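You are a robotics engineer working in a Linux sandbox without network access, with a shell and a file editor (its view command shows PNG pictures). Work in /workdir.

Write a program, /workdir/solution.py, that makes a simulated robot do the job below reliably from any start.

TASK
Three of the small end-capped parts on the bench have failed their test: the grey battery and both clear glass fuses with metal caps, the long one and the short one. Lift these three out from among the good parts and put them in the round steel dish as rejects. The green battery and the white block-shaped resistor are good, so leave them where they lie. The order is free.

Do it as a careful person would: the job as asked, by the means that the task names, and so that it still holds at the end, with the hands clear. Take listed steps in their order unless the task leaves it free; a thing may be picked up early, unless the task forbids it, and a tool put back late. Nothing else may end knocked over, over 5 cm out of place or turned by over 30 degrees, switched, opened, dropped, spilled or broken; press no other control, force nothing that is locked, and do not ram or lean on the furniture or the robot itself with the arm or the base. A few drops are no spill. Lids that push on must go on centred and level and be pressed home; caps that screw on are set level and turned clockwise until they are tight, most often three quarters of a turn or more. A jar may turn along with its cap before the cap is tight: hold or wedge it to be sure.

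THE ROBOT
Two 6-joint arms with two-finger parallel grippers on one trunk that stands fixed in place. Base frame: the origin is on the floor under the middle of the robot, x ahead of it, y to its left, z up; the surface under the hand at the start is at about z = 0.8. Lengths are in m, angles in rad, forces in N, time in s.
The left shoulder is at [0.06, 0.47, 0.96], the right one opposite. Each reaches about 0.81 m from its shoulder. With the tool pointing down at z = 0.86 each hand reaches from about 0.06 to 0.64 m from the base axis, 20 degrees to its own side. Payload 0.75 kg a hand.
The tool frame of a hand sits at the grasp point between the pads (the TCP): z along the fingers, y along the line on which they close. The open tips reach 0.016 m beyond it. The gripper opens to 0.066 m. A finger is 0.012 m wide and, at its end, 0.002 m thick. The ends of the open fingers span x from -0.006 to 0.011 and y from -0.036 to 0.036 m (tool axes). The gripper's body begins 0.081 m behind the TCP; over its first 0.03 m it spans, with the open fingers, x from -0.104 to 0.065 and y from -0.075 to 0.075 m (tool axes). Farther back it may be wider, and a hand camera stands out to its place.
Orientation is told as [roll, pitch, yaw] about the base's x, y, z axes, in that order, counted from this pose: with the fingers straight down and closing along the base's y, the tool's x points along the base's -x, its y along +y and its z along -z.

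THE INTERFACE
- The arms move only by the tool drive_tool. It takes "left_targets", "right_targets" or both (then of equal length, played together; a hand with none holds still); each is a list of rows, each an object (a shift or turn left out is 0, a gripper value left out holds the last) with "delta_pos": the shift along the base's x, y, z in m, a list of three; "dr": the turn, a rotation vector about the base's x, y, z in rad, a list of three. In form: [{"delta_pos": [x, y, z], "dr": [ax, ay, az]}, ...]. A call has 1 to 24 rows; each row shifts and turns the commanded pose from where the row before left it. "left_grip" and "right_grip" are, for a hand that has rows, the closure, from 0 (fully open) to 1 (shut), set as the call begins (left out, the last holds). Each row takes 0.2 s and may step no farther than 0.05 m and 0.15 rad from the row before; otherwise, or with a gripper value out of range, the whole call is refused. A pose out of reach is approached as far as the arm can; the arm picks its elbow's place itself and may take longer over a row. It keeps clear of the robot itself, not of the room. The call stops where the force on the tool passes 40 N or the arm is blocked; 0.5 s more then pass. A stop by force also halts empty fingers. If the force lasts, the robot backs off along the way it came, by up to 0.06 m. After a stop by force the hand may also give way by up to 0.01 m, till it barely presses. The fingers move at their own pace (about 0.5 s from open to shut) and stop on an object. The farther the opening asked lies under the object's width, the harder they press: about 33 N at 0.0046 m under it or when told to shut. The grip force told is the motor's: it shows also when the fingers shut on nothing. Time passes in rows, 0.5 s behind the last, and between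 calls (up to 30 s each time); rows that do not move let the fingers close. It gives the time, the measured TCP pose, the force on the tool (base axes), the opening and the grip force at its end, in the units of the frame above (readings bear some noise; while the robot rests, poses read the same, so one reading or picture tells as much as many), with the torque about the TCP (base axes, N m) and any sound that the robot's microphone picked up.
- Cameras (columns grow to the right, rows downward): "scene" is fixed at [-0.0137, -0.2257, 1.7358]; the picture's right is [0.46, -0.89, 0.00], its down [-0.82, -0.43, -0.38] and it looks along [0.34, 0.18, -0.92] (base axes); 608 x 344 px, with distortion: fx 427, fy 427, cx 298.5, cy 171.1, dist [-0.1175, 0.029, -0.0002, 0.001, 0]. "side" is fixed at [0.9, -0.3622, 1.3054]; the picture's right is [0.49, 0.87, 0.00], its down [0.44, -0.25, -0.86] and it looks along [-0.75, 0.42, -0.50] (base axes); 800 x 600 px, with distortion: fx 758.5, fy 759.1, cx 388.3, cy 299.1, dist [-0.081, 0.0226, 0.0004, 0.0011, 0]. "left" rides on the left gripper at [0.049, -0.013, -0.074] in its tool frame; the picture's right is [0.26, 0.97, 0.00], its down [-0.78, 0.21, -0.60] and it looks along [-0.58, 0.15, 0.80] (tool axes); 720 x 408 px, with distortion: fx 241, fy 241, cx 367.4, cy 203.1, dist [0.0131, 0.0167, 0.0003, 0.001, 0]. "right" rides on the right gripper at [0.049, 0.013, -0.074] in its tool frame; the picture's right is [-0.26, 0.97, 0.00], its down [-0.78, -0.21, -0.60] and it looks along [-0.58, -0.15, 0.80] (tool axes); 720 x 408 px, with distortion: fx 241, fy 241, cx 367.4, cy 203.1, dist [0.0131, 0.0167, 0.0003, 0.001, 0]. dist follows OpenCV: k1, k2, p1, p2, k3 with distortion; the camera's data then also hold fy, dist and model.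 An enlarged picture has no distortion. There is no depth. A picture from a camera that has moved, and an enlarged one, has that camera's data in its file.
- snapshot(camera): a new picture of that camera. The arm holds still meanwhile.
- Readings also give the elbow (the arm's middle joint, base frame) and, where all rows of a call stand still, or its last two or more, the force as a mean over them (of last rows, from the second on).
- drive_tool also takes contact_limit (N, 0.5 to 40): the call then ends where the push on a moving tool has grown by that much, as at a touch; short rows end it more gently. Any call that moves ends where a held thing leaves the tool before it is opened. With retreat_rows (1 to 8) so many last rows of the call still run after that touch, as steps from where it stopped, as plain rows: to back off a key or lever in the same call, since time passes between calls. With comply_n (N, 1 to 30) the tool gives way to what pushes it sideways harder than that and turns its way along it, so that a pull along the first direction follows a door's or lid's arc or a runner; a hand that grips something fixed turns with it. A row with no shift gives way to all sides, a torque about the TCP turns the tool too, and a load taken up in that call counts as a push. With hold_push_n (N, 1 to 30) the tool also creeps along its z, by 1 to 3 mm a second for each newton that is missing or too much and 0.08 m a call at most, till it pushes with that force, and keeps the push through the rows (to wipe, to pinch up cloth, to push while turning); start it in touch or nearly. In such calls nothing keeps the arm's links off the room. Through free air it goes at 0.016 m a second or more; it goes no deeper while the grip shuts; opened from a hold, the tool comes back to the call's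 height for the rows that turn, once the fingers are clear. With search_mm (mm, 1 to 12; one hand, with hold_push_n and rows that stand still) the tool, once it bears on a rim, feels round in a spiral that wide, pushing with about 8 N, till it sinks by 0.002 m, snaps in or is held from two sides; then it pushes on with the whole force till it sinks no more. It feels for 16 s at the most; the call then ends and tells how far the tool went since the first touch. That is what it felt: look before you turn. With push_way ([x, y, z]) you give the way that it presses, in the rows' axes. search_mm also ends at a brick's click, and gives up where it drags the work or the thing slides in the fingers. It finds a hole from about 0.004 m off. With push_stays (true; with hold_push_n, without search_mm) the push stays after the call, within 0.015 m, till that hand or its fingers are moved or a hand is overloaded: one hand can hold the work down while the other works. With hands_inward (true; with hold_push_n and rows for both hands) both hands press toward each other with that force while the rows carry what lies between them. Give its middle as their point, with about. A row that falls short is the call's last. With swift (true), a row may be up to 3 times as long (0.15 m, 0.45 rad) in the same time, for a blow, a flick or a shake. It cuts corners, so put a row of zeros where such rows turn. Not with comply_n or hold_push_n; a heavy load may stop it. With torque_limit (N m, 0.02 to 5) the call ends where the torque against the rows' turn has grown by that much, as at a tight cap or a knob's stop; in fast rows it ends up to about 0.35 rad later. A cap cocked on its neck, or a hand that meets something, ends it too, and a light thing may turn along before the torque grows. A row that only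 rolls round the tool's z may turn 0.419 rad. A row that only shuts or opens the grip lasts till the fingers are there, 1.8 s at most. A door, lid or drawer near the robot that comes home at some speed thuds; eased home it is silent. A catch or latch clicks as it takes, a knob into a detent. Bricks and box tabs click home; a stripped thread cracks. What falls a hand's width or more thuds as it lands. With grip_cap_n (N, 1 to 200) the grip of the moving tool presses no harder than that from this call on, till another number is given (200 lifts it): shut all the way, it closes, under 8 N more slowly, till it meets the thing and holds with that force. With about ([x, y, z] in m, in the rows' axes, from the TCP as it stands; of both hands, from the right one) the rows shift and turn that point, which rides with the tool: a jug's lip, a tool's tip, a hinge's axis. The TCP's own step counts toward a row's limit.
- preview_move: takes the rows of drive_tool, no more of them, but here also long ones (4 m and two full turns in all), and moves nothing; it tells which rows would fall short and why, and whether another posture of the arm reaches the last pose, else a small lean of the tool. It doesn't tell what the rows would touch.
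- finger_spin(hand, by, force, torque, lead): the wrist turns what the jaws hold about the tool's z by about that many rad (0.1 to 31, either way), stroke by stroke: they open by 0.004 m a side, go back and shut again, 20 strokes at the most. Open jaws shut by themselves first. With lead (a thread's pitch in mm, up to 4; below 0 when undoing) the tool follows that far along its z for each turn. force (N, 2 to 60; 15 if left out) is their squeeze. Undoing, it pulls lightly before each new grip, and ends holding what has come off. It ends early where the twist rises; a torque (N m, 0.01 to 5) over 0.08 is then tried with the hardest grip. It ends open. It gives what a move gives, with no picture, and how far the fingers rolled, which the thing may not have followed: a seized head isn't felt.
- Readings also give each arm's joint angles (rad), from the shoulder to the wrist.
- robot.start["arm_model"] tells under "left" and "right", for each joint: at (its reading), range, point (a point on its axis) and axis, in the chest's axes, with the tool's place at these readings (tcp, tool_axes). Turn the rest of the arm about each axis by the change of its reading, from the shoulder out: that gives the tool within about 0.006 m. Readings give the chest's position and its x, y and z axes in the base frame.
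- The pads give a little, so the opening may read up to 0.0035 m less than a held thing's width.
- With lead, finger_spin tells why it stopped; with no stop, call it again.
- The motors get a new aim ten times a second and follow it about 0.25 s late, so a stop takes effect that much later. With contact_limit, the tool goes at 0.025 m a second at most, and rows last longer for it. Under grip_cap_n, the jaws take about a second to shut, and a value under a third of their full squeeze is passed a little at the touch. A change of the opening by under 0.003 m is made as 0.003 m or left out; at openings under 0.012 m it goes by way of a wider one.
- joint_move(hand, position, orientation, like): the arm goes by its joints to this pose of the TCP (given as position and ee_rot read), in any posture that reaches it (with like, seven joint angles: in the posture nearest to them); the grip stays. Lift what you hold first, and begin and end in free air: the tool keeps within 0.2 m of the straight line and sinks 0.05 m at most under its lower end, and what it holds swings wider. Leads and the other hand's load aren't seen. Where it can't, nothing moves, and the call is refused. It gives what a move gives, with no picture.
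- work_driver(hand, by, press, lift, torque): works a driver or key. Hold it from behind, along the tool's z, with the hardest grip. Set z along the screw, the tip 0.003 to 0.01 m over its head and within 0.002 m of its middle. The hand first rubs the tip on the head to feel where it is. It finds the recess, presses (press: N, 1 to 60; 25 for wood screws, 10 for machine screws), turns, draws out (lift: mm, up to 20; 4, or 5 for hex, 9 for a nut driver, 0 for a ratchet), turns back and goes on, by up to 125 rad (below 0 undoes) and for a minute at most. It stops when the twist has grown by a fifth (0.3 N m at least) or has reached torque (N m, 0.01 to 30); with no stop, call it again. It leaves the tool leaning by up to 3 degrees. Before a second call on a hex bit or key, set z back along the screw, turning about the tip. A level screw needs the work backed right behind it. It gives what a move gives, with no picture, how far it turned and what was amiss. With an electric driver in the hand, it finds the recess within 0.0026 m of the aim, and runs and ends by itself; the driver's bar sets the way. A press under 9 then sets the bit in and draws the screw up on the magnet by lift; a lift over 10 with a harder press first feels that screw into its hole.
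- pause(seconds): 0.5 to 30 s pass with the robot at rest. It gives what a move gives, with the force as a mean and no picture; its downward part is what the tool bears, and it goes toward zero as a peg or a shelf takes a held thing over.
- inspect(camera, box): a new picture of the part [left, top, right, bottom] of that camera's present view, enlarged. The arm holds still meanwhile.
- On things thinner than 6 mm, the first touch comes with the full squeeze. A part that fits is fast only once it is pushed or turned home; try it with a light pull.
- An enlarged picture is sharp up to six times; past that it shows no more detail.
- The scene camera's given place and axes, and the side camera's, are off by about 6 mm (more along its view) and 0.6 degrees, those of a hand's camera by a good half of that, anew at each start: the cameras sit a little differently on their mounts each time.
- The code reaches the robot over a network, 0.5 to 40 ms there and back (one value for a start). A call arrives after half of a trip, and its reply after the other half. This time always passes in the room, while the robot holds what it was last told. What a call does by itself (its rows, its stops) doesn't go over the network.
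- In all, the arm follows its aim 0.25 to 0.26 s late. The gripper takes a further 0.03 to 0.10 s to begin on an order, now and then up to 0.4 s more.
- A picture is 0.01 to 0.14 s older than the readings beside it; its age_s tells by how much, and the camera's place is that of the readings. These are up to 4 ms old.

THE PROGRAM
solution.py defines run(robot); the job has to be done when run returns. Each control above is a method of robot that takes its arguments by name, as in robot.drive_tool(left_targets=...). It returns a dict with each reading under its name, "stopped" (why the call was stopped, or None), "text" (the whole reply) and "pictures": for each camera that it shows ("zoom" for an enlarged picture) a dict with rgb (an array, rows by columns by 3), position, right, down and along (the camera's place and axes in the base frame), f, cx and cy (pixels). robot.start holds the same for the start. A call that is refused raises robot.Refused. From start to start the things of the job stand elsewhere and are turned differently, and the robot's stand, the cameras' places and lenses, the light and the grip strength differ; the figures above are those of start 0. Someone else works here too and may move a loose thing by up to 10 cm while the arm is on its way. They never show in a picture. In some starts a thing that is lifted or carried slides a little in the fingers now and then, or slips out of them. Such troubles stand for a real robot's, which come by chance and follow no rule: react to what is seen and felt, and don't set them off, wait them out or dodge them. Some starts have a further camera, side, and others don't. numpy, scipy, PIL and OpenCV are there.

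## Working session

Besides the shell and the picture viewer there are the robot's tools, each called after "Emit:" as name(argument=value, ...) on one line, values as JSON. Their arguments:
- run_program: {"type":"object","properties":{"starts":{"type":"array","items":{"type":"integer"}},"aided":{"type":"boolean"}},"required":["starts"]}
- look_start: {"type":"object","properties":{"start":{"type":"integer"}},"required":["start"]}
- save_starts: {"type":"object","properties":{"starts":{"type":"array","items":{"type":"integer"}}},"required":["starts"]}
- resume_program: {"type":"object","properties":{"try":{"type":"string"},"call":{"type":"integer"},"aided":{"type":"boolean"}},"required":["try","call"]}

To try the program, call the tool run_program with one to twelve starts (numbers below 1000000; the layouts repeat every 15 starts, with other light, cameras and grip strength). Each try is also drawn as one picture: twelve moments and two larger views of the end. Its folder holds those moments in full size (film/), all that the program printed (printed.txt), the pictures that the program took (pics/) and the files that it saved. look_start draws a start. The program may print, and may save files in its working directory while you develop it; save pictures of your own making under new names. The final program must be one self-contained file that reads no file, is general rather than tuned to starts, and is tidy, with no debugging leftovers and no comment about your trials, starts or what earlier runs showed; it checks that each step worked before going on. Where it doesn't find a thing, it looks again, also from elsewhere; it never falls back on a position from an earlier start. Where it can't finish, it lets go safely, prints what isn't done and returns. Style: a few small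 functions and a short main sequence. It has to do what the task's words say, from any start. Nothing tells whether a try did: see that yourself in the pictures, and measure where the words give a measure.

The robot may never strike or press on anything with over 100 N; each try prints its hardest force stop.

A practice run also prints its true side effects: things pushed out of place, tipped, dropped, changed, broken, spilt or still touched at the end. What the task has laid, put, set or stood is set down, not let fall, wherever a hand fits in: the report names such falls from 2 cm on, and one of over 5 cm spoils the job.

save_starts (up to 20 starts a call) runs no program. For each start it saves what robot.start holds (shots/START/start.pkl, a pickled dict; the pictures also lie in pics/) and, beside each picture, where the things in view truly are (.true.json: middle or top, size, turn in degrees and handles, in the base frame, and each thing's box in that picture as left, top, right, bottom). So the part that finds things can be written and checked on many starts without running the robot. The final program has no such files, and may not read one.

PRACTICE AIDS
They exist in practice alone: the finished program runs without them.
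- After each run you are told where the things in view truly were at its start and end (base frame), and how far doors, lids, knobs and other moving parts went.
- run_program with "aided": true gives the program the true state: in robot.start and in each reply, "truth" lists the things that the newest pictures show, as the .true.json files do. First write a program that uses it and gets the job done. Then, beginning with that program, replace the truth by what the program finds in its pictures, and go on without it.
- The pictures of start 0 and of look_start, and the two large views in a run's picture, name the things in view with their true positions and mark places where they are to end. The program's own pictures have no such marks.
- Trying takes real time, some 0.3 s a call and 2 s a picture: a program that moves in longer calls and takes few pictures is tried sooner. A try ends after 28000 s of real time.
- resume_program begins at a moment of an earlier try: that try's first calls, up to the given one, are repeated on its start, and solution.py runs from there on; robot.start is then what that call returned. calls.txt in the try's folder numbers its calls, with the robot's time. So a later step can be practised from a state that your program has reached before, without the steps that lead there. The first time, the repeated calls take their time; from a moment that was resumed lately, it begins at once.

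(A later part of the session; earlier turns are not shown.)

```bash
cd /workdir && cat src/c_move.py src/d_job.py src/z_dev.py
```

```text
# ---------------------------------------------------------------- moving

class Arm:
    """One arm, steered by its readings because its soft joints do not stop where they are told."""

    def __init__(self, robot, side):
        self.robot, self.side, self.reading = robot, side, robot.start
        self.shoulder = np.array(robot.start["arm_model"][side]["point"][1][:2])
        self.tip_in_camera = None

    @property
    def axes(self):
        return Rotation.from_euler("xyz", self.reading[f"{self.side}_ee_rot"]).as_matrix() @ TOOL_DOWN

    @property
    def tip(self):
        return np.array(self.reading[f"{self.side}_position"]) + self.axes @ FINGERTIP

    @property
    def opening(self):
        return self.reading[f"{self.side}_opening"]

    def holds(self, part):
        return max(part.width - 0.005, 0.0015) < self.opening < part.width + 0.004

    def bearing(self, xy):
        return np.arctan2(*(xy - self.shoulder)[::-1])

    def lean(self, xy):
        """How far the tool has to lean outward to reach this place."""
        beyond = np.linalg.norm(xy - self.shoulder, axis=-1) - UPRIGHT_REACH
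        return np.arcsin(np.clip(beyond / HAND_LENGTH, 0, 1))

    def axes_at(self, xy, yaw):
        """Tool axes for this place, with the fingers closing across the yaw."""
        bearing = self.bearing(xy)
        yaw = bearing + (yaw - bearing + np.pi / 2) % np.pi - np.pi / 2
        lean = Rotation.from_rotvec(min(self.lean(xy), MAX_LEAN) * np.array([np.sin(bearing), -np.cos(bearing), 0]))
        return (lean * Rotation.from_euler("z", yaw)).as_matrix() @ TOOL_DOWN

    def drive(self, shift=(0, 0, 0), turn=(0, 0, 0), speed=0.05, **options):
        rows = int(np.clip(np.ceil(max(np.linalg.norm(shift) / (0.2 * speed), np.linalg.norm(turn) / 0.13)), 1, 24))
        row = {"delta_pos": (np.array(shift) / rows).tolist(), "dr": (np.array(turn) / rows).tolist()}
        self.reading = self.robot.drive_tool(**{f"{self.side}_targets": [row] * rows}, **options)
        if self.reading["stopped"]:
            raise Mishap(f"{self.side} arm: {self.reading['stopped']}")

    def open_to(self, opening):
        self.drive(**{f"{self.side}_grip": 1 - opening / MAX_OPENING}, grip_cap_n=GRIP_FORCE)

    def step_to(self, tip, axes, speed):
        shift = np.array(tip) - axes @ FINGERTIP - self.reading[f"{self.side}_position"]
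        self.drive(shift, Rotation.from_matrix(axes @ self.axes.T).as_rotvec(), speed)

    def move_to(self, tip, axes, within=0.003, speed=0.05, tries=5):
        for _ in range(tries):
            self.step_to(tip, axes, speed)
            if np.linalg.norm(self.tip - tip) < within:
                return
        if np.linalg.norm(self.tip - tip) > within + 0.015:
            raise Mishap(f"the {self.side} arm does not get to its place")

    def rise_to(self, z):
        if self.tip[2] < z - 0.004:
            self.move_to([*self.tip[:2], z], self.axes, within=0.005)

    def touch_down(self, xy, axes, surface):
        """Sink in short steps until the fingertips no longer follow; tells whether that is at the surface."""
        pending, step = 0.0, 0.004
        while self.tip[2] > surface - 0.012:
            height = self.tip[2]
            self.step_to([*(xy + self.tip[:2]) / 2, height - step], axes, 0.02)
            sunk = height - self.tip[2]
            pending = pending + step - sunk if sunk < 0.4 * step else 0.0
            if self.tip[2] < surface + 0.008 and pending > 0.006:
                return True
            if pending > 0.032:         # more than the joints' friction can swallow
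                break
        return False

    def park(self):
        """Go out to the side, clear of the fixed camera's view."""
        place = [0.3, self.shoulder[1] * 1.3, 1.03]
        if np.linalg.norm(self.tip - place) > 0.05:
            self.rise_to(CARRY_Z + 0.05)
            self.move_to(place, TOOL_DOWN, within=0.04, speed=0.2)

    def find_own_fingertips(self):
        """Learn where the fingertips are for the hand's camera, which sits a little differently each time."""
        self.open_to(0.03)
        self.drive()
        picture = snapshot(self.robot, self.side)
        seen = find_fingertips(picture, self.tip, self.axes, self.opening)
        self.tip_in_camera = camera_axes(picture) @ (seen - picture["position"])

    def look(self, xy, radius, z):
        """Top view from the hand's camera, shifted so that the fingertips it shows lie where they are read."""
        picture = dict(snapshot(self.robot, self.side))
        picture["position"] = self.tip - self.tip_in_camera @ camera_axes(picture)
        return TopView([picture], around(xy, radius), z)


# ---------------------------------------------------------------- the steps of the job

def sight_from_hand(arm, part, xy, radius):
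    sight = find_part(arm.look(xy, radius + part.length / 2, BENCH_Z + part.width / 2), part)
    return sight if sight.score > PART_SCORE else None


def line_up(arm, part, sight):
    """Come down over the part in stages, looking each time, until it lies right under the open fingers."""
    lowest = BENCH_Z + part.width + 0.01
    arm.open_to(MAX_OPENING)
    arm.move_to([*sight.xy, CARRY_Z + 0.05], arm.axes_at(sight.xy, sight.yaw), within=0.03, speed=0.17)
    for height in (CARRY_Z + 0.015, lowest + 0.02, lowest, lowest, lowest):
        arm.move_to([*sight.xy, height], arm.axes_at(sight.xy, sight.yaw), tries=3)
        sight = sight_from_hand(arm, part, sight.xy, 0.045)
        if sight is None:
            raise Mishap(f"the {part.name} is not where it was seen")
        if arm.opening > part.width + 0.03:
            arm.open_to(part.width + 0.018)
        if height == lowest and np.linalg.norm(sight.xy - arm.tip[:2]) < 0.003:
            break
    if np.linalg.norm(sight.xy - arm.tip[:2]) > 0.006:
        raise Mishap(f"the fingers do not line up with the {part.name}")
    return sight


def pick_up(arm, part, sight):
    """Grip the part with the fingertips resting lightly on the bench, and lift it."""
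    sight = line_up(arm, part, sight)
    if not arm.touch_down(sight.xy, arm.axes_at(sight.xy, sight.yaw), BENCH_Z):
        raise Mishap(f"the fingers do not get down beside the {part.name}")
    between = sight_from_hand(arm, part, sight.xy, 0.015)
    if between and np.linalg.norm(between.xy - arm.tip[:2]) > 0.004 + 0.15 * part.length:
        raise Mishap(f"the {part.name} is not between the fingers")
    arm.open_to(0.0)
    arm.drive()
    if not arm.holds(part):
        arm.open_to(part.width + 0.018)
        raise Mishap(f"the fingers missed the {part.name}")
    arm.rise_to(CARRY_Z)
    return sight


def carry_to(arm, part, xy, yaw):
    height = CARRY_Z + part.length / 2 * np.sin(arm.lean(xy))
    arm.move_to([*xy, height], arm.axes_at(xy, yaw), within=0.005, speed=0.1)
    if not arm.holds(part):
        raise Mishap(f"the {part.name} slipped out")


def set_down(arm, part, xy, yaw, surface):
    """Lower the held part onto the surface, let go and draw the fingers up."""
    axes = arm.axes_at(xy, yaw)
    arm.move_to([*xy, surface + 0.02], axes, tries=2)
    arm.touch_down(xy, axes, surface + part.length / 2 * np.sin(arm.lean(xy)))
    held = arm.holds(part)
    arm.open_to(part.width + 0.012)
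    arm.rise_to(CARRY_Z + 0.02)
    if not held:
        raise Mishap(f"the {part.name} slipped out")


def carry_over_dish(arm, part, dish, offset):
    """Bring the part over its spot in the dish, making sure from there that the dish is still in place."""
    for _ in range(5):
        if arm.lean(dish + offset) > MAX_LEAN:
            break
        carry_to(arm, part, dish + offset, arm.bearing(dish))
        sight = find_dish(arm.look(dish, 0.19, DISH_RIM_Z))
        if sight.score > DISH_SCORE and np.linalg.norm(sight.xy - dish) < 0.01:
            return sight.xy + offset
        if sight.score <= DISH_SCORE:
            sight = find_dish(TopView([snapshot(arm.robot, "scene")], BENCH_AREA, DISH_RIM_Z))
        if sight.score > DISH_SCORE:
            dish = sight.xy
    raise Mishap("the dish is not where it was seen")


def spot_in_dish(robot, arm, part, dish):
    """Offset from the dish's centre of the roomiest place for the part on its floor."""
    view, taken = dish_contents(robot, dish)
    free = ~taken & (np.linalg.norm(view.xy - dish, axis=-1) < DISH_FLOOR_RADIUS)
    along = [(x, 0) for x in np.linspace(-part.length / 2, part.length / 2, 5)]
    room = sampler(clearance(free), 0.001)(along, arm.bearing(dish)).min(0)
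    off_centre = np.linalg.norm(view.xy - dish, axis=-1)
    worth = np.minimum(room, 0.022) - 0.02 * arm.lean(view.xy) - 0.05 * off_centre - (off_centre > 0.033)
    return view.xy[view.best(worth.astype(np.float32))] - dish


def relay_spot(bench, giver, taker):
    """Free place on the mat where one hand can leave a part for the other."""
    room = np.minimum(clearance(bench.mat > 0.3), 0.055)
    worth = room - 0.03 * giver.lean(bench.xy) - 0.1 * taker.lean(bench.xy) - 0.02 * abs(bench.xy[..., 1])
    worth -= np.maximum(giver.lean(bench.xy), taker.lean(bench.xy)) > MAX_LEAN
    return bench.xy[bench.best(worth.astype(np.float32))]


def choose_arms(arms, sight, dish):
    """The arm that picks the part up and the one that puts it in the dish; the same one where it can."""
    def effort(pair):
        picker, placer = pair
        across = abs(np.sin(sight.yaw - picker.bearing(sight.xy)))
        leans = picker.lean(sight.xy), placer.lean(dish)
        return leans[0] * (1 + 4 * across) + 0.5 * leans[1] + 0.6 * (picker is not placer) + 9 * (max(leans) > MAX_LEAN)
    return min(((picker, placer) for picker in arms for placer in arms), key=effort)


def move_part(robot, arms, bench, part, sight, dish):
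    """Take the part to the dish, or to the other hand's reach; tells whether it went into the dish."""
    picker, placer = choose_arms(arms, sight, dish)
    offset = spot_in_dish(robot, picker, part, dish)
    origin = pick_up(picker, part, sight)
    try:
        if picker is placer:
            xy = carry_over_dish(picker, part, dish, offset)
            set_down(picker, part, xy, picker.bearing(xy), DISH_FLOOR_Z)
        else:
            xy = relay_spot(bench, picker, placer)
            carry_to(picker, part, xy, 0.0)
            set_down(picker, part, xy, 0.0, BENCH_Z)
    except Mishap:
        if picker.holds(part):
            picker.rise_to(CARRY_Z)
            carry_to(picker, part, origin.xy, origin.yaw)
            set_down(picker, part, origin.xy, origin.yaw, BENCH_Z)
        raise
    return picker is placer


def survey(robot, arms):
    """With both arms out of the way: the bench, the rejects that lie on it, and the dish."""
    for arm in arms:
        arm.park()
    pictures = close_ups(robot, "scene", BENCH_AREA, 4)
    bench = TopView(pictures, BENCH_AREA, BENCH_Z + 0.005)
    sights = {part: find_part(bench, part) for part in REJECTS}
    dish = find_dish(TopView(pictures, BENCH_AREA, DISH_RIM_Z))
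    return bench, {part: sight for part, sight in sights.items() if sight.score > PART_SCORE}, dish.xy


def run(robot):
    arms = [Arm(robot, side) for side in ("left", "right")]
    for arm in arms:
        arm.park()
        arm.find_own_fingertips()
    placed = set()
    for _ in range(MAX_ROUNDS):
        bench, lying, dish = survey(robot, arms)
        todo = [part for part in lying if part not in placed or lying[part].score > 0.7]
        if not todo:
            break
        part = min(todo, key=lambda part: len(set(choose_arms(arms, lying[part], dish))))
        try:
            if move_part(robot, arms, bench, part, lying[part], dish):
                placed.add(part)
        except Mishap as mishap:
            print(f"Trying again: {mishap}.")
    dish_contents(robot, dish)
    print("placed:", [part.name for part in placed])


# ---- development logging (not part of the final program)
import pickle as _pk, functools as _ft
_DATA=dict(pics=[],ev=[]); _STACK=[]; _LINES=[]; _T=[0]; _TR={}
def _log(*a): _LINES.append('%6.1f '%_T[0]+' '.join(str(x) for x in a))
class _Spy:
    def __init__(s,r): s._r=r; s.start=r.start; s.Refused=r.Refused; s.n=0
    def __getattr__(s,name):
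        f=getattr(s._r,name)
        def g(**k):
            r=f(**k); s.n+=1
            for t in r.get('truth',[]):
                if any(w in t['name'] for w in ['cell','fuse','dish','resistor']):
                    o=_TR.get(t['name'])
                    if o is None or np.linalg.norm(np.subtract(o['centre'],t['centre']))>0.0025: _log('      TRUTH',t['name'],t['centre'],t['yaw'],t.get('tilt')); _TR[t['name']]=t
            if 'time_s' in r: _T[0]=r['time_s']
            if name=='drive_tool':
                h='left' if 'left_targets' in k else 'right'; rows=k[h+'_targets']
                _log(' #%d'%s.n,'/'.join(_STACK[-2:]),h[0],'d',np.round(np.sum([x['delta_pos'] for x in rows],0)*1e3,1).tolist(),r[h+'_position'],r[h+'_ee_rot'],'F',r[h+'_wrist_force'],'op',r[h+'_opening'],r[h+'_gripper_force'],r['stopped'] or '',' '.join(l for l in r['text'].split('\n') if 'sound' in l or 'heard' in l))
            for c,p in r.get('pictures',{}).items():
                q=dict(p); q['png']=cv2.imencode('.png',q.pop('rgb'))[1]
                _DATA['pics'].append(dict(n=s.n,t=_T[0],tag='/'.join(_STACK),cam=k.get('camera'),zoom=c=='zoom',pic=q,truth=dict(_TR)))
            return r
        return g
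def _fmt(x):
    if isinstance(x,Sight): return 'xy %s yaw %.0f score %.2f'%(np.round(x.xy,4).tolist(),np.degrees(x.yaw),x.score)
    if isinstance(x,np.ndarray) and x.size<5: return np.round(x,4).tolist()
    return x if isinstance(x,(bool,np.bool_,str,float,type(None))) else type(x).__name__
def _wrap(f,show):
    @_ft.wraps(f)
    def g(*a,**k):
        _STACK.append(f.__name__)
        try:
            r=f(*a,**k)
            if show:
                part=[x.name for x in a if isinstance(x,Part)]
                _log('*','/'.join(_STACK[-2:]),*part,_fmt(r),*(['tip',_fmt(a[0].tip)] if a and isinstance(a[0],Arm) else []))
                _DATA['ev'].append(dict(f=f.__name__,stack=list(_STACK),part=part,npic=len(_DATA['pics']),t=_T[0],res=tuple(r) if isinstance(r,Sight) else _fmt(r),area=[a[0].xy[0,0],a[0].xy[-1,-1]] if isinstance(a[0],TopView) else None,tip=a[0].tip if isinstance(a[0],Arm) else None))
            return r
        except Mishap as e:
            if not getattr(e,'seen',0): _log('! MISHAP',e); e.seen=1
            raise
        finally: _STACK.pop()
    return g
for _n,_f in list(globals().items()):
    if type(_f).__name__=='function' and not _n.startswith('_') and _f.__module__==run.__module__ and _n not in ('run','project','grid','around','ramp','hollows','sampler','camera_axes','colour_layers','snapshot','enlarged','match_part','clearance'):
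        globals()[_n]=_wrap(_f,_n.startswith(('find_','spot','relay','sight','move_part','in_dish','lies')))
for _n in ('touch_down','park','rise_to','find_own_fingertips','open_to'): setattr(Arm,_n,_wrap(getattr(Arm,_n),_n=='touch_down'))
_run=run
def run(robot):
    try: _run(_Spy(robot))
    finally:
        open('log.txt','w').write('\n'.join(_LINES)+'\n'); _pk.dump(_DATA,open('data.pkl','wb'))
```

```bash
cd /workdir && ls; ls runs; cat ds.py mont.py truth.py t1.py; ls shots | head -30
```

```text
build.sh
collect.py
ds.py
mont.py
pics
runs
see.py
shots
solution.py
src
start0
t1.py
t2.py
t3.py
truth.py
v
vis0.py
002_start0
003_start0
003_start1
003_start3
003_start6
004_start0
004_start3
004_start5
004_start6
import pickle,cv2,numpy as np,glob
def load(run):
    d=pickle.load(open(f'/workdir/runs/{run}/data.pkl','rb'))
    for p in d['pics']:
        p['pic']['rgb']=cv2.imdecode(p['pic']['png'],1)
    return d
import sys,cv2,numpy as np
def mont(files,out,cols=2,w=720,h=408):
    ims=[]
    for f in files:
        im=cv2.imread(f) if isinstance(f,str) else f
        s=min(w/im.shape[1],h/im.shape[0]); im=cv2.resize(im,None,fx=s,fy=s,interpolation=cv2.INTER_AREA if s<1 else cv2.INTER_CUBIC)
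        c=np.zeros((h,w,3),np.uint8); c[:im.shape[0],:im.shape[1]]=im[:h,:w]
        if isinstance(f,str): cv2.putText(c,'/'.join(f.split('/')[-3:]).replace('pics/',''),(4,14),0,0.45,(0,255,255),1)
        ims.append(c)
    while len(ims)%cols: ims.append(np.zeros((h,w,3),np.uint8))
    cv2.imwrite(out,np.vstack([np.hstack(ims[i:i+cols]) for i in range(0,len(ims),cols)]))
if __name__=='__main__':
    mont(sys.argv[4:],sys.argv[1],int(sys.argv[2]),int(sys.argv[3]),int(int(sys.argv[3])*408/720))
import json,glob,pickle
def truth(s):
    T={}
    for f in glob.glob(f'/workdir/shots/{s}/pics/*.true.json'):
        for t in json.load(open(f))['things']:
            T.setdefault(t['name'],t)
    return T
def start(s): return pickle.load(open(f'/workdir/shots/{s}/start.pkl','rb'))
from ds import *; from see import *; import time,sys,copy
N={'grey battery':'grey penlight cell','long fuse':'long glass fuse','short fuse':'short glass fuse'}
def dy(a,b): return (np.degrees(a)-b+90)%180-90
for run in ['003_start0','003_start1','003_start3','003_start6']:
    d=load(run); P=[p for p in d['pics'] if p['tag']=='tile']; T=P[-1]['truth']
    t0=time.time(); v=TopView([p['pic'] for p in P],BENCH_AREA,0.805); t1=time.time()
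    for part in REJECTS:
        s=find_part(v,part); t=T[N[part.name]]
        v2=copy.copy(v); m=np.linalg.norm(v.xy-s.xy,axis=-1)<part.length/2+0.005
        v2.plain=v.plain*~m; s2=find_part(v2,part)
        print(run,part.name,np.round((s.xy-t['centre'][:2])*1e3,1),round(dy(s.yaw,t['yaw']),1),'%.2f'%s.score,'second',s2.xy.round(3),'%.2f'%s2.score)
    t2=time.time()
    v=TopView([p['pic'] for p in P],BENCH_AREA,DISH_RIM_Z); s=find_dish(v)
    print('  dish',np.round((s.xy-T['steel parts dish']['centre'][:2])*1e3,1),'%.2f'%s.score,'time',round(t1-t0,1),round(t2-t1,1),round(time.time()-t2,1))
    for part in REJECTS:
        o=[]
        for p in d['pics']:
            if p['tag'].endswith(N[part.name]) and p['tag'].split()[0] in('over','high','lowz','touchz'):
                t=p['truth'][N[part.name]]; c=np.array(t['centre'][:2]); r=p['reading']; h=p['cam']
                R=Rotation.from_euler('xyz',r[h+'_ee_rot']).as_matrix()@TOOL_DOWN; tip=r[h+'_position']+R@FINGERTIP
                f=find_fingertips(p['pic'],tip,R,r[h+'_opening'])
                v=TopView([p['pic']],[c-0.06,c+0.06],0.8+part.width/2); s=find_part(v,part)
                o.append('%s %.0f %.2f tip%s'%(np.round((s.xy-c)*1e3).astype(int),dy(s.yaw,t['yaw']),s.score,np.round(camera_axes(p['pic'])@(f-p['pic']['position'])*1e3,1)[:2]))
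        print('   ',part.name,' | '.join(o))
    o=[]
    for p in d['pics']:
        if p['tag'].split()[0] in ('dish',) and p['reading']:
            c=np.array(p['truth']['steel parts dish']['centre'][:2]); q=np.array(p['reading'][p['cam']+'_position'][:2])
            s=find_dish(TopView([p['pic']],[q-0.2,q+0.2],DISH_RIM_Z))
            o.append('d=%.2f %s %.2f'%(np.linalg.norm(q-c),np.round((s.xy-c)*1e3),s.score))
    print('    dish',' | '.join(o))
0
1
10
11
12
13
14
15
16
17
18
19
2
3
4
5
6
7
8
9
```

```bash
cd /workdir && cut -c1-200 runs/004_start0/log.txt | head -120
```

```text
   0.0       TRUTH grey penlight cell [0.312, 0.005, 0.807] 51.0 0
   0.0       TRUTH steel parts dish [0.317, -0.208, 0.821] 155.0 0
   0.0       TRUTH long glass fuse [0.238, -0.039, 0.803] -84.0 0
   0.0       TRUTH short glass fuse [0.415, -0.034, 0.803] 109.0 0
   0.0       TRUTH green penlight cell [0.367, -0.011, 0.807] -110.0 0
   0.0       TRUTH cement power resistor [0.425, 0.178, 0.804] 152.0 0
   3.4  #1 park l d [-41.4, 530.8, 19.1] [0.3018, 0.6101, 1.053] [-0.018, -0.004, 0.0] F [-8.0, -5.5, -7.1] op 0.066 0.1  
   5.3  #2 find_own_fingertips/open_to l d [0.0, 0.0, 0.0] [0.3025, 0.6119, 1.0536] [-0.022, -0.007, 0.001] F [-6.7, -3.2, -4.7] op 0.0315 0.1  
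   6.0  #3 find_own_fingertips l d [0.0, 0.0, 0.0] [0.3026, 0.6119, 1.0536] [-0.022, -0.007, 0.001] F [-6.0, -3.8, -3.6] op 0.0315 0.1  
   6.0 * find_own_fingertips/find_fingertips [0.3038, 0.6124, 1.0376]
   8.6  #5 park r d [-35.1, -365.7, -54.9] [0.3006, -0.6081, 1.0502] [0.017, 0.001, 0.0] F [-10.5, 6.6, -6.1] op 0.066 0.1  
  10.5  #6 find_own_fingertips/open_to r d [0.0, 0.0, 0.0] [0.3017, -0.6107, 1.05] [0.019, -0.002, 0.0] F [-9.5, 4.7, -5.7] op 0.032 0.0  
  11.2  #7 find_own_fingertips r d [0.0, 0.0, 0.0] [0.3018, -0.6107, 1.0502] [0.019, -0.002, 0.0] F [-8.4, 6.0, -6.1] op 0.029 0.0  
  11.2 * find_own_fingertips/find_fingertips [0.2963, -0.6074, 1.0342]
  11.2 * survey/find_part grey battery xy [0.316, 0.0] yaw 48 score 0.93
  11.2 * survey/find_part long fuse xy [0.24, -0.0456] yaw 96 score 0.94
  11.2 * survey/find_part short fuse xy [0.4176, -0.0408] yaw 108 score 0.92
  11.2 * survey/find_dish xy [0.3192, -0.2168] yaw 0 score 0.98
  11.2 * move_part/spot_in_dish grey battery [0.0148, -0.0156]
  17.3  #26 line_up/open_to r d [0.0, 0.0, 0.0] [0.3024, -0.6111, 1.0511] [0.019, -0.003, -0.002] F [-1.2, 2.0, 0.8] op 0.066 0.0  
  21.6  #27 pick_up/line_up r d [16.3, 614.1, -125.1] [0.3176, -0.0043, 0.9179] [-0.01, 0.002, 0.836] F [-11.7, -21.8, -3.8] op 0.066 0.0  
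  22.7  #28 pick_up/line_up r d [1.1, 7.3, -26.9] [0.3199, 0.004, 0.8917] [-0.008, 0.007, 0.838] F [-9.6, -17.6, -0.4] op 0.066 0.1  
  22.7 * sight_from_hand/find_part grey battery xy [0.3132, 0.0092] yaw 48 score 0.92
  22.7 * line_up/sight_from_hand grey battery xy [0.3132, 0.0092] yaw 48 score 0.92 tip [0.3172, 0.0009, 0.8757]
  24.7  #30 line_up/open_to r d [0.0, 0.0, 0.0] [0.3196, 0.0056, 0.8908] [-0.007, 0.005, 0.838] F [-0.6, -1.6, 2.7] op 0.0322 0.2  
  26.0  #31 pick_up/line_up r d [-3.7, 6.6, -30.8] [0.3175, 0.0135, 0.8662] [0.0, -0.009, 0.839] F [2.4, 4.9, 6.7] op 0.0322 0.0  
  26.8  #32 pick_up/line_up r d [-1.6, -1.3, -6.2] [0.3158, 0.0128, 0.8593] [0.003, -0.005, 0.837] F [2.1, 4.9, 5.8] op 0.0322 0.0  
  26.8 * sight_from_hand/find_part grey battery xy [0.312, 0.0096] yaw 48 score 0.91
  26.8 * line_up/sight_from_hand grey battery xy [0.312, 0.0096] yaw 48 score 0.91 tip [0.3131, 0.0099, 0.8433]
  27.7  #34 pick_up/line_up r d [-1.1, -0.2, -19.3] [0.3144, 0.0127, 0.8406] [0.002, 0.004, 0.84] F [3.1, 5.2, 5.4] op 0.0322 0.0  
  27.7 * sight_from_hand/find_part grey battery xy [0.3116, 0.01] yaw 48 score 0.86
  27.7 * line_up/sight_from_hand grey battery xy [0.3116, 0.01] yaw 48 score 0.86 tip [0.3117, 0.0097, 0.8246]
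  28.5  #36 pick_up/touch_down r d [-0.1, 0.1, -4.0] [0.314, 0.0124, 0.8357] [0.002, 0.005, 0.84] F [0.8, 0.7, 4.4] op 0.0322 0.0  
  29.2  #37 pick_up/touch_down r d [0.1, 0.3, -4.0] [0.3142, 0.0128, 0.8306] [0.002, -0.002, 0.841] F [3.3, 6.3, 4.8] op 0.0322 0.1  
  30.2  #38 pick_up/touch_down r d [0.0, 0.1, -4.0] [0.3129, 0.0122, 0.8262] [-0.005, 0.003, 0.833] F [-3.7, -8.0, 4.3] op 0.0322 0.1  
  31.1  #39 pick_up/touch_down r d [0.7, 0.3, -4.0] [0.3134, 0.0135, 0.8213] [-0.002, -0.002, 0.832] F [4.7, 7.1, 4.0] op 0.0322 0.1  
  32.0  #40 pick_up/touch_down r d [0.5, -0.3, -4.0] [0.3133, 0.0139, 0.8206] [0.0, -0.004, 0.839] F [2.1, 3.9, 5.0] op 0.0322 0.1  
  32.9  #41 pick_up/touch_down r d [0.5, -0.4, -4.0] [0.3136, 0.0137, 0.8168] [0.004, 0.0, 0.843] F [-4.3, -7.0, 5.8] op 0.0322 0.0  
  33.9  #42 pick_up/touch_down r d [0.3, -0.3, -4.0] [0.3137, 0.0138, 0.8168] [0.004, 0.0, 0.836] F [-3.8, -3.8, 10.9] op 0.032 0.1  
  34.8  #43 pick_up/touch_down r d [0.3, -0.4, -4.0] [0.3138, 0.0139, 0.8167] [0.003, -0.002, 0.834] F [1.6, 6.1, 17.2] op 0.0322 0.1  
  34.8 * pick_up/touch_down True tip [0.3111, 0.011, 0.8007]
  34.8 * sight_from_hand/find_part grey battery xy [0.3116, 0.01] yaw 48 score 0.36
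  34.8 * pick_up/sight_from_hand grey battery xy [0.3116, 0.01] yaw 48 score 0.36 tip [0.3111, 0.011, 0.8007]
  34.8       TRUTH grey penlight cell [0.317, 0.001, 0.807] 48.0 41
  36.6  #45 pick_up/open_to r d [0.0, 0.0, 0.0] [0.32, 0.0105, 0.8165] [-0.011, -0.005, 0.829] F [0.7, -2.7, 15.4] op 0.0131 15.9  
  37.3  #46 move_part/pick_up r d [0.0, 0.0, 0.0] [0.32, 0.0107, 0.8165] [-0.009, -0.007, 0.831] F [0.1, -2.3, 16.0] op 0.0131 15.7  
  37.3       TRUTH grey penlight cell [0.312, -0.004, 0.83] 48.0 40
  39.0  #47 pick_up/rise_to r d [0.0, 0.0, 59.5] [0.3151, 0.0062, 0.8383] [-0.019, 0.053, 0.833] F [-0.8, -2.2, -9.5] op 0.0131 15.1  
  39.0       TRUTH grey penlight cell [0.316, 0.004, 0.865] 49.0 41
  40.3  #48 pick_up/rise_to r d [4.9, 4.5, 37.7] [0.3188, 0.0139, 0.8745] [-0.006, -0.005, 0.836] F [-1.3, -1.8, -9.6] op 0.0131 15.5  
  40.3       TRUTH grey penlight cell [0.334, -0.232, 0.89] 44.0 42
  43.5  #49 carry_over_dish/carry_to r d [18.1, -243.5, 1.5] [0.3381, -0.2251, 0.899] [0.012, -0.024, 0.773] F [11.9, 11.8, -1.6] op 0.0131 15.4  
  43.5       TRUTH grey penlight cell [0.335, -0.236, 0.878] 45.0 42
  44.4  #50 carry_over_dish/carry_to r d [-1.2, -4.5, -23.0] [0.3395, -0.229, 0.8874] [0.0, -0.038, 0.78] F [1.8, 2.6, 6.7] op 0.0131 15.1  
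  44.4       TRUTH grey penlight cell [0.332, -0.239, 0.865] 44.0 42
  45.1  #51 carry_over_dish/carry_to r d [-2.6, -0.6, -11.4] [0.3365, -0.2318, 0.8742] [0.002, 0.002, 0.773] F [-4.7, -5.4, 0.5] op 0.0131 15.0  
  45.1 * carry_over_dish/find_dish xy [0.322, -0.2052] yaw 0 score 0.37
  45.1       TRUTH grey penlight cell [0.334, -0.227, 0.864] 45.0 42
  45.9  #53 carry_over_dish/carry_to r d [3.1, 13.8, 1.8] [0.3384, -0.2195, 0.8732] [0.0, 0.009, 0.782] F [-10.2, -10.5, -1.4] op 0.0131 16.0  
  45.9 * carry_over_dish/find_dish xy [0.3216, -0.2048] yaw 0 score 0.36
  45.9       TRUTH grey penlight cell [0.336, -0.222, 0.844] 43.0 42
  47.2  #55 move_part/set_down r d [1.0, 1.8, -23.2] [0.3405, -0.2153, 0.8533] [0.0, -0.007, 0.745] F [3.3, 1.7, 6.1] op 0.0131 15.4  
  47.2       TRUTH grey penlight cell [0.334, -0.224, 0.84] 42.0 41
  47.9  #56 move_part/set_down r d [-1.1, -2.4, -3.3] [0.3386, -0.217, 0.8487] [0.0, -0.002, 0.733] F [2.2, 3.2, 5.4] op 0.0131 15.8  
  47.9       TRUTH grey penlight cell [0.334, -0.224, 0.837] 42.0 41
  48.8  #57 set_down/touch_down r d [0.4, -0.3, -4.0] [0.3389, -0.2172, 0.8456] [0.0, -0.002, 0.731] F [1.2, 2.7, 6.3] op 0.0131 15.3  
  48.8       TRUTH grey penlight cell [0.334, -0.226, 0.833] 42.0 41
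  49.7  #58 set_down/touch_down r d [0.2, -0.2, -4.0] [0.3387, -0.2187, 0.8417] [0.0, 0.007, 0.73] F [-1.2, -0.7, 4.8] op 0.0131 15.4  
  49.7       TRUTH grey penlight cell [0.336, -0.225, 0.828] 42.0 41
  50.7  #59 set_down/touch_down r d [0.3, 0.5, -4.0] [0.3403, -0.2179, 0.8372] [0.0, 0.003, 0.735] F [0.1, 0.7, 5.2] op 0.0131 15.3  
  50.7       TRUTH grey penlight cell [0.336, -0.225, 0.824] 42.0 41
  51.6  #60 set_down/touch_down r d [-0.5, 0.1, -4.0] [0.3406, -0.2178, 0.8335] [-0.004, -0.007, 0.735] F [3.6, 2.6, 4.9] op 0.0131 15.6  
  51.6       TRUTH grey penlight cell [0.335, -0.224, 0.821] 42.0 42
  52.5  #61 set_down/touch_down r d [-0.6, 0.1, -4.0] [0.3392, -0.2172, 0.8302] [0.002, -0.002, 0.735] F [0.5, 1.9, 6.3] op 0.0131 15.5  
  53.4  #62 set_down/touch_down r d [0.1, -0.2, -4.0] [0.3393, -0.2172, 0.83] [0.002, -0.002, 0.735] F [-0.8, -1.5, 13.8] op 0.0131 16.0  
  54.4  #63 set_down/touch_down r d [0.0, -0.2, -4.0] [0.3395, -0.2172, 0.8299] [0.002, -0.004, 0.735] F [-0.2, -0.3, 25.2] op 0.0131 15.9  
  54.4 * set_down/touch_down True tip [0.3366, -0.2198, 0.8139]
  56.1  #64 set_down/open_to r d [0.0, 0.0, 0.0] [0.3391, -0.2164, 0.8305] [0.007, -0.005, 0.735] F [-3.0, -2.4, -0.3] op 0.026 0.1  
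  58.0  #65 set_down/rise_to r d [0.0, 0.0, 65.5] [0.3349, -0.2226, 0.8731] [-0.004, 0.044, 0.735] F [-0.8, -1.6, -9.2] op 0.0262 0.1  
  59.2  #66 set_down/rise_to r d [4.2, 6.2, 22.9] [0.3399, -0.2152, 0.8943] [0.007, -0.002, 0.733] F [-0.8, -0.6, -9.0] op 0.0262 0.0  
  59.2 * move_part grey battery True
  60.5  #67 park/rise_to r d [0.0, 0.0, 31.7] [0.3402, -0.2143, 0.9257] [0.009, -0.003, 0.734] F [-0.2, -1.7, -8.6] op 0.0262 0.0  
  63.2  #68 survey/park r d [-36.2, -396.7, 120.3] [0.3047, -0.6064, 1.0608] [0.003, -0.033, 0.007] F [-9.1, 4.9, -9.0] op 0.0262 0.0  
  63.2 * survey/find_part grey battery xy [0.5528, 0.1736] yaw 72 score 0.10
  63.2 * survey/find_part long fuse xy [0.24, -0.0456] yaw 96 score 0.94
  63.2 * survey/find_part short fuse xy [0.4176, -0.0408] yaw 108 score 0.93
  63.2 * survey/find_dish xy [0.3208, -0.2136] yaw 0 score 0.98
  63.2 * move_part/spot_in_dish long fuse [-0.0188, 0.0188]
  68.9  #86 line_up/open_to r d [0.0, 0.0, 0.0] [0.305, -0.6085, 1.0621] [0.004, -0.035, 0.002] F [-6.3, 4.3, -4.8] op 0.066 0.1  
  73.0  #87 pick_up/line_up r d [-65.4, 566.9, -136.1] [0.243, -0.0459, 0.9195] [0.006, 0.002, 1.672] F [-6.5, -16.1, -2.6] op 0.066 0.1  
  74.1  #88 pick_up/line_up r d [-3.4, 4.3, -28.5] [0.2385, -0.0378, 0.8956] [-0.004, -0.005, 1.684] F [2.2, 2.7, 5.7] op 0.066 0.0  
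  74.8  #89 pick_up/line_up r d [1.1, -3.8, -4.6] [0.2387, -0.04, 0.8907] [0.0, -0.002, 1.681] F [1.2, 3.4, 5.5] op 0.066 0.0  
  74.8 * sight_from_hand/find_part long fuse xy [0.2398, -0.0346] yaw 96 score 0.95
  74.8 * line_up/sight_from_hand long fuse xy [0.2398, -0.0346] yaw 96 score 0.95 tip [0.2391, -0.0439, 0.8747]
  77.2  #91 line_up/open_to r d [0.0, 0.0, 0.0] [0.2387, -0.0419, 0.8874] [0.0, 0.0, 1.677] F [0.4, 2.3, 3.3] op 0.0237 0.1  
  78.5  #92 pick_up/line_up r d [0.7, 11.3, -35.4] [0.2404, -0.035, 0.8529] [0.003, 0.005, 1.679] F [-3.6, -11.1, 3.2] op 0.0237 0.0  
  79.3  #93 pick_up/line_up r d [-1.0, 4.4, -0.9] [0.2382, -0.0296, 0.8514] [-0.002, 0.003, 1.67] F [-6.4, -17.5, 0.0] op 0.0237 0.1  
  79.3 * sight_from_hand/find_part long fuse xy [0.238, -0.0348] yaw 96 score 0.95
  79.3 * line_up/sight_from_hand long fuse xy [0.238, -0.0348] yaw 96 score 0.95 tip [0.2386, -0.0336, 0.8354]
  80.3  #95 pick_up/line_up r d [-0.6, -1.2, -19.4] [0.2375, -0.0284, 0.8345] [-0.002, -0.008, 1.672] F [0.4, 4.1, 5.9] op 0.0237 0.1  
  81.0  #96 pick_up/line_up r d [0.1, -2.4, -2.5] [0.2374, -0.029, 0.8319] [0.0, -0.003, 1.679] F [-0.7, -0.2, 3.2] op 0.0237 0.0  
  81.0 * sight_from_hand/find_part long fuse xy [0.237, -0.0342] yaw 96 score 0.95
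  81.0 * line_up/sight_from_hand long fuse xy [0.237, -0.0342] yaw 96 score 0.95 tip [0.2378, -0.0329, 0.8159]
  82.0  #98 pick_up/touch_down r d [-0.4, -0.6, -4.0] [0.238, -0.0295, 0.8289] [0.002, -0.002, 1.679] F [0.9, 3.3, 5.5] op 0.0237 0.1  
  82.9  #99 pick_up/touch_down r d [-0.7, -0.3, -4.0] [0.2391, -0.0297, 0.8257] [-0.002, 0.002, 1.672] F [2.9, 4.2, 5.9] op 0.0237 0.1  
  83.8  #100 pick_up/touch_down r d [-1.2, -0.3, -4.0] [0.2382, -0.0302, 0.822] [-0.003, 0.0, 1.67] F [2.9, 3.7, 6.6] op 0.0237 0.1  
  84.8  #101 pick_up/touch_down r d [-0.8, -0.0, -4.0] [0.237, -0.03, 0.817] [0.002, 0.0, 1.678] F [2.2, 4.7, 7.7] op 0.0237 0.1  
  85.7  #102 pick_up/touch_down r d [-0.2, -0.1, -4.0] [0.2372, -0.03, 0.8169] [0.0, -0.005, 1.677] F [5.2, 10.7, 14.8] op 0.0235 0.1  
  86.6  #103 pick_up/touch_down r d [-0.3, -0.1, -4.0] [0.2373, -0.0299, 0.8168] [-0.004, -0.007, 1.677] F [4.1, 7.5, 19.1] op 0.0232 0.0  
  86.6 * pick_up/touch_down True tip [0.2378, -0.0338, 0.8008]
  86.6 * sight_from_hand/find_part long fuse xy [0.2364, -0.0332] yaw 96 score 0.89
  86.6 * pick_up/sight_from_hand long fuse xy [0.2364, -0.0332] yaw 96 score 0.89 tip [0.2378, -0.0338, 0.8008]
  86.6       TRUTH long glass fuse [0.246, -0.039, 0.803] -84.0 133
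  88.9  #105 pick_up/open_to r d [0.0, 0.0, 0.0] [0.2433, -0.0299, 0.8167] [-0.02, -0.012, 1.674] F [2.9, -2.3, 10.5] op 0.0051 17.5  
  89.6  #106 move_part/pick_up r d [0.0, 0.0, 0.0] [0.2432, -0.0299, 0.8167] [-0.02, -0.01, 1.674] F [3.2, -2.3, 11.1] op 0.0051 17.7  
  89.6       TRUTH long glass fuse [0.235, -0.048, 0.831] -84.0 135
  91.3  #107 pick_up/rise_to r d [0.0, -0.0, 59.3] [0.2334, -0.0391, 0.8437] [0.017, 0.047, 1.677] F [-0.4, -2.5, -8.9] op 0.0048 17.2  
  91.3       TRUTH long glass fuse [0.244, -0.035, 0.863] -84.0 134
  92.7  #108 pick_up/rise_to r d [9.8, 9.2, 32.3] [0.2423, -0.0268, 0.8767] [-0.011, -0.009, 1.676] F [-0.3, 1.3, -7.7] op 0.0048 17.1  
  92.7       TRUTH long glass fuse [0.304, -0.194, 0.875] -135.0 132
```

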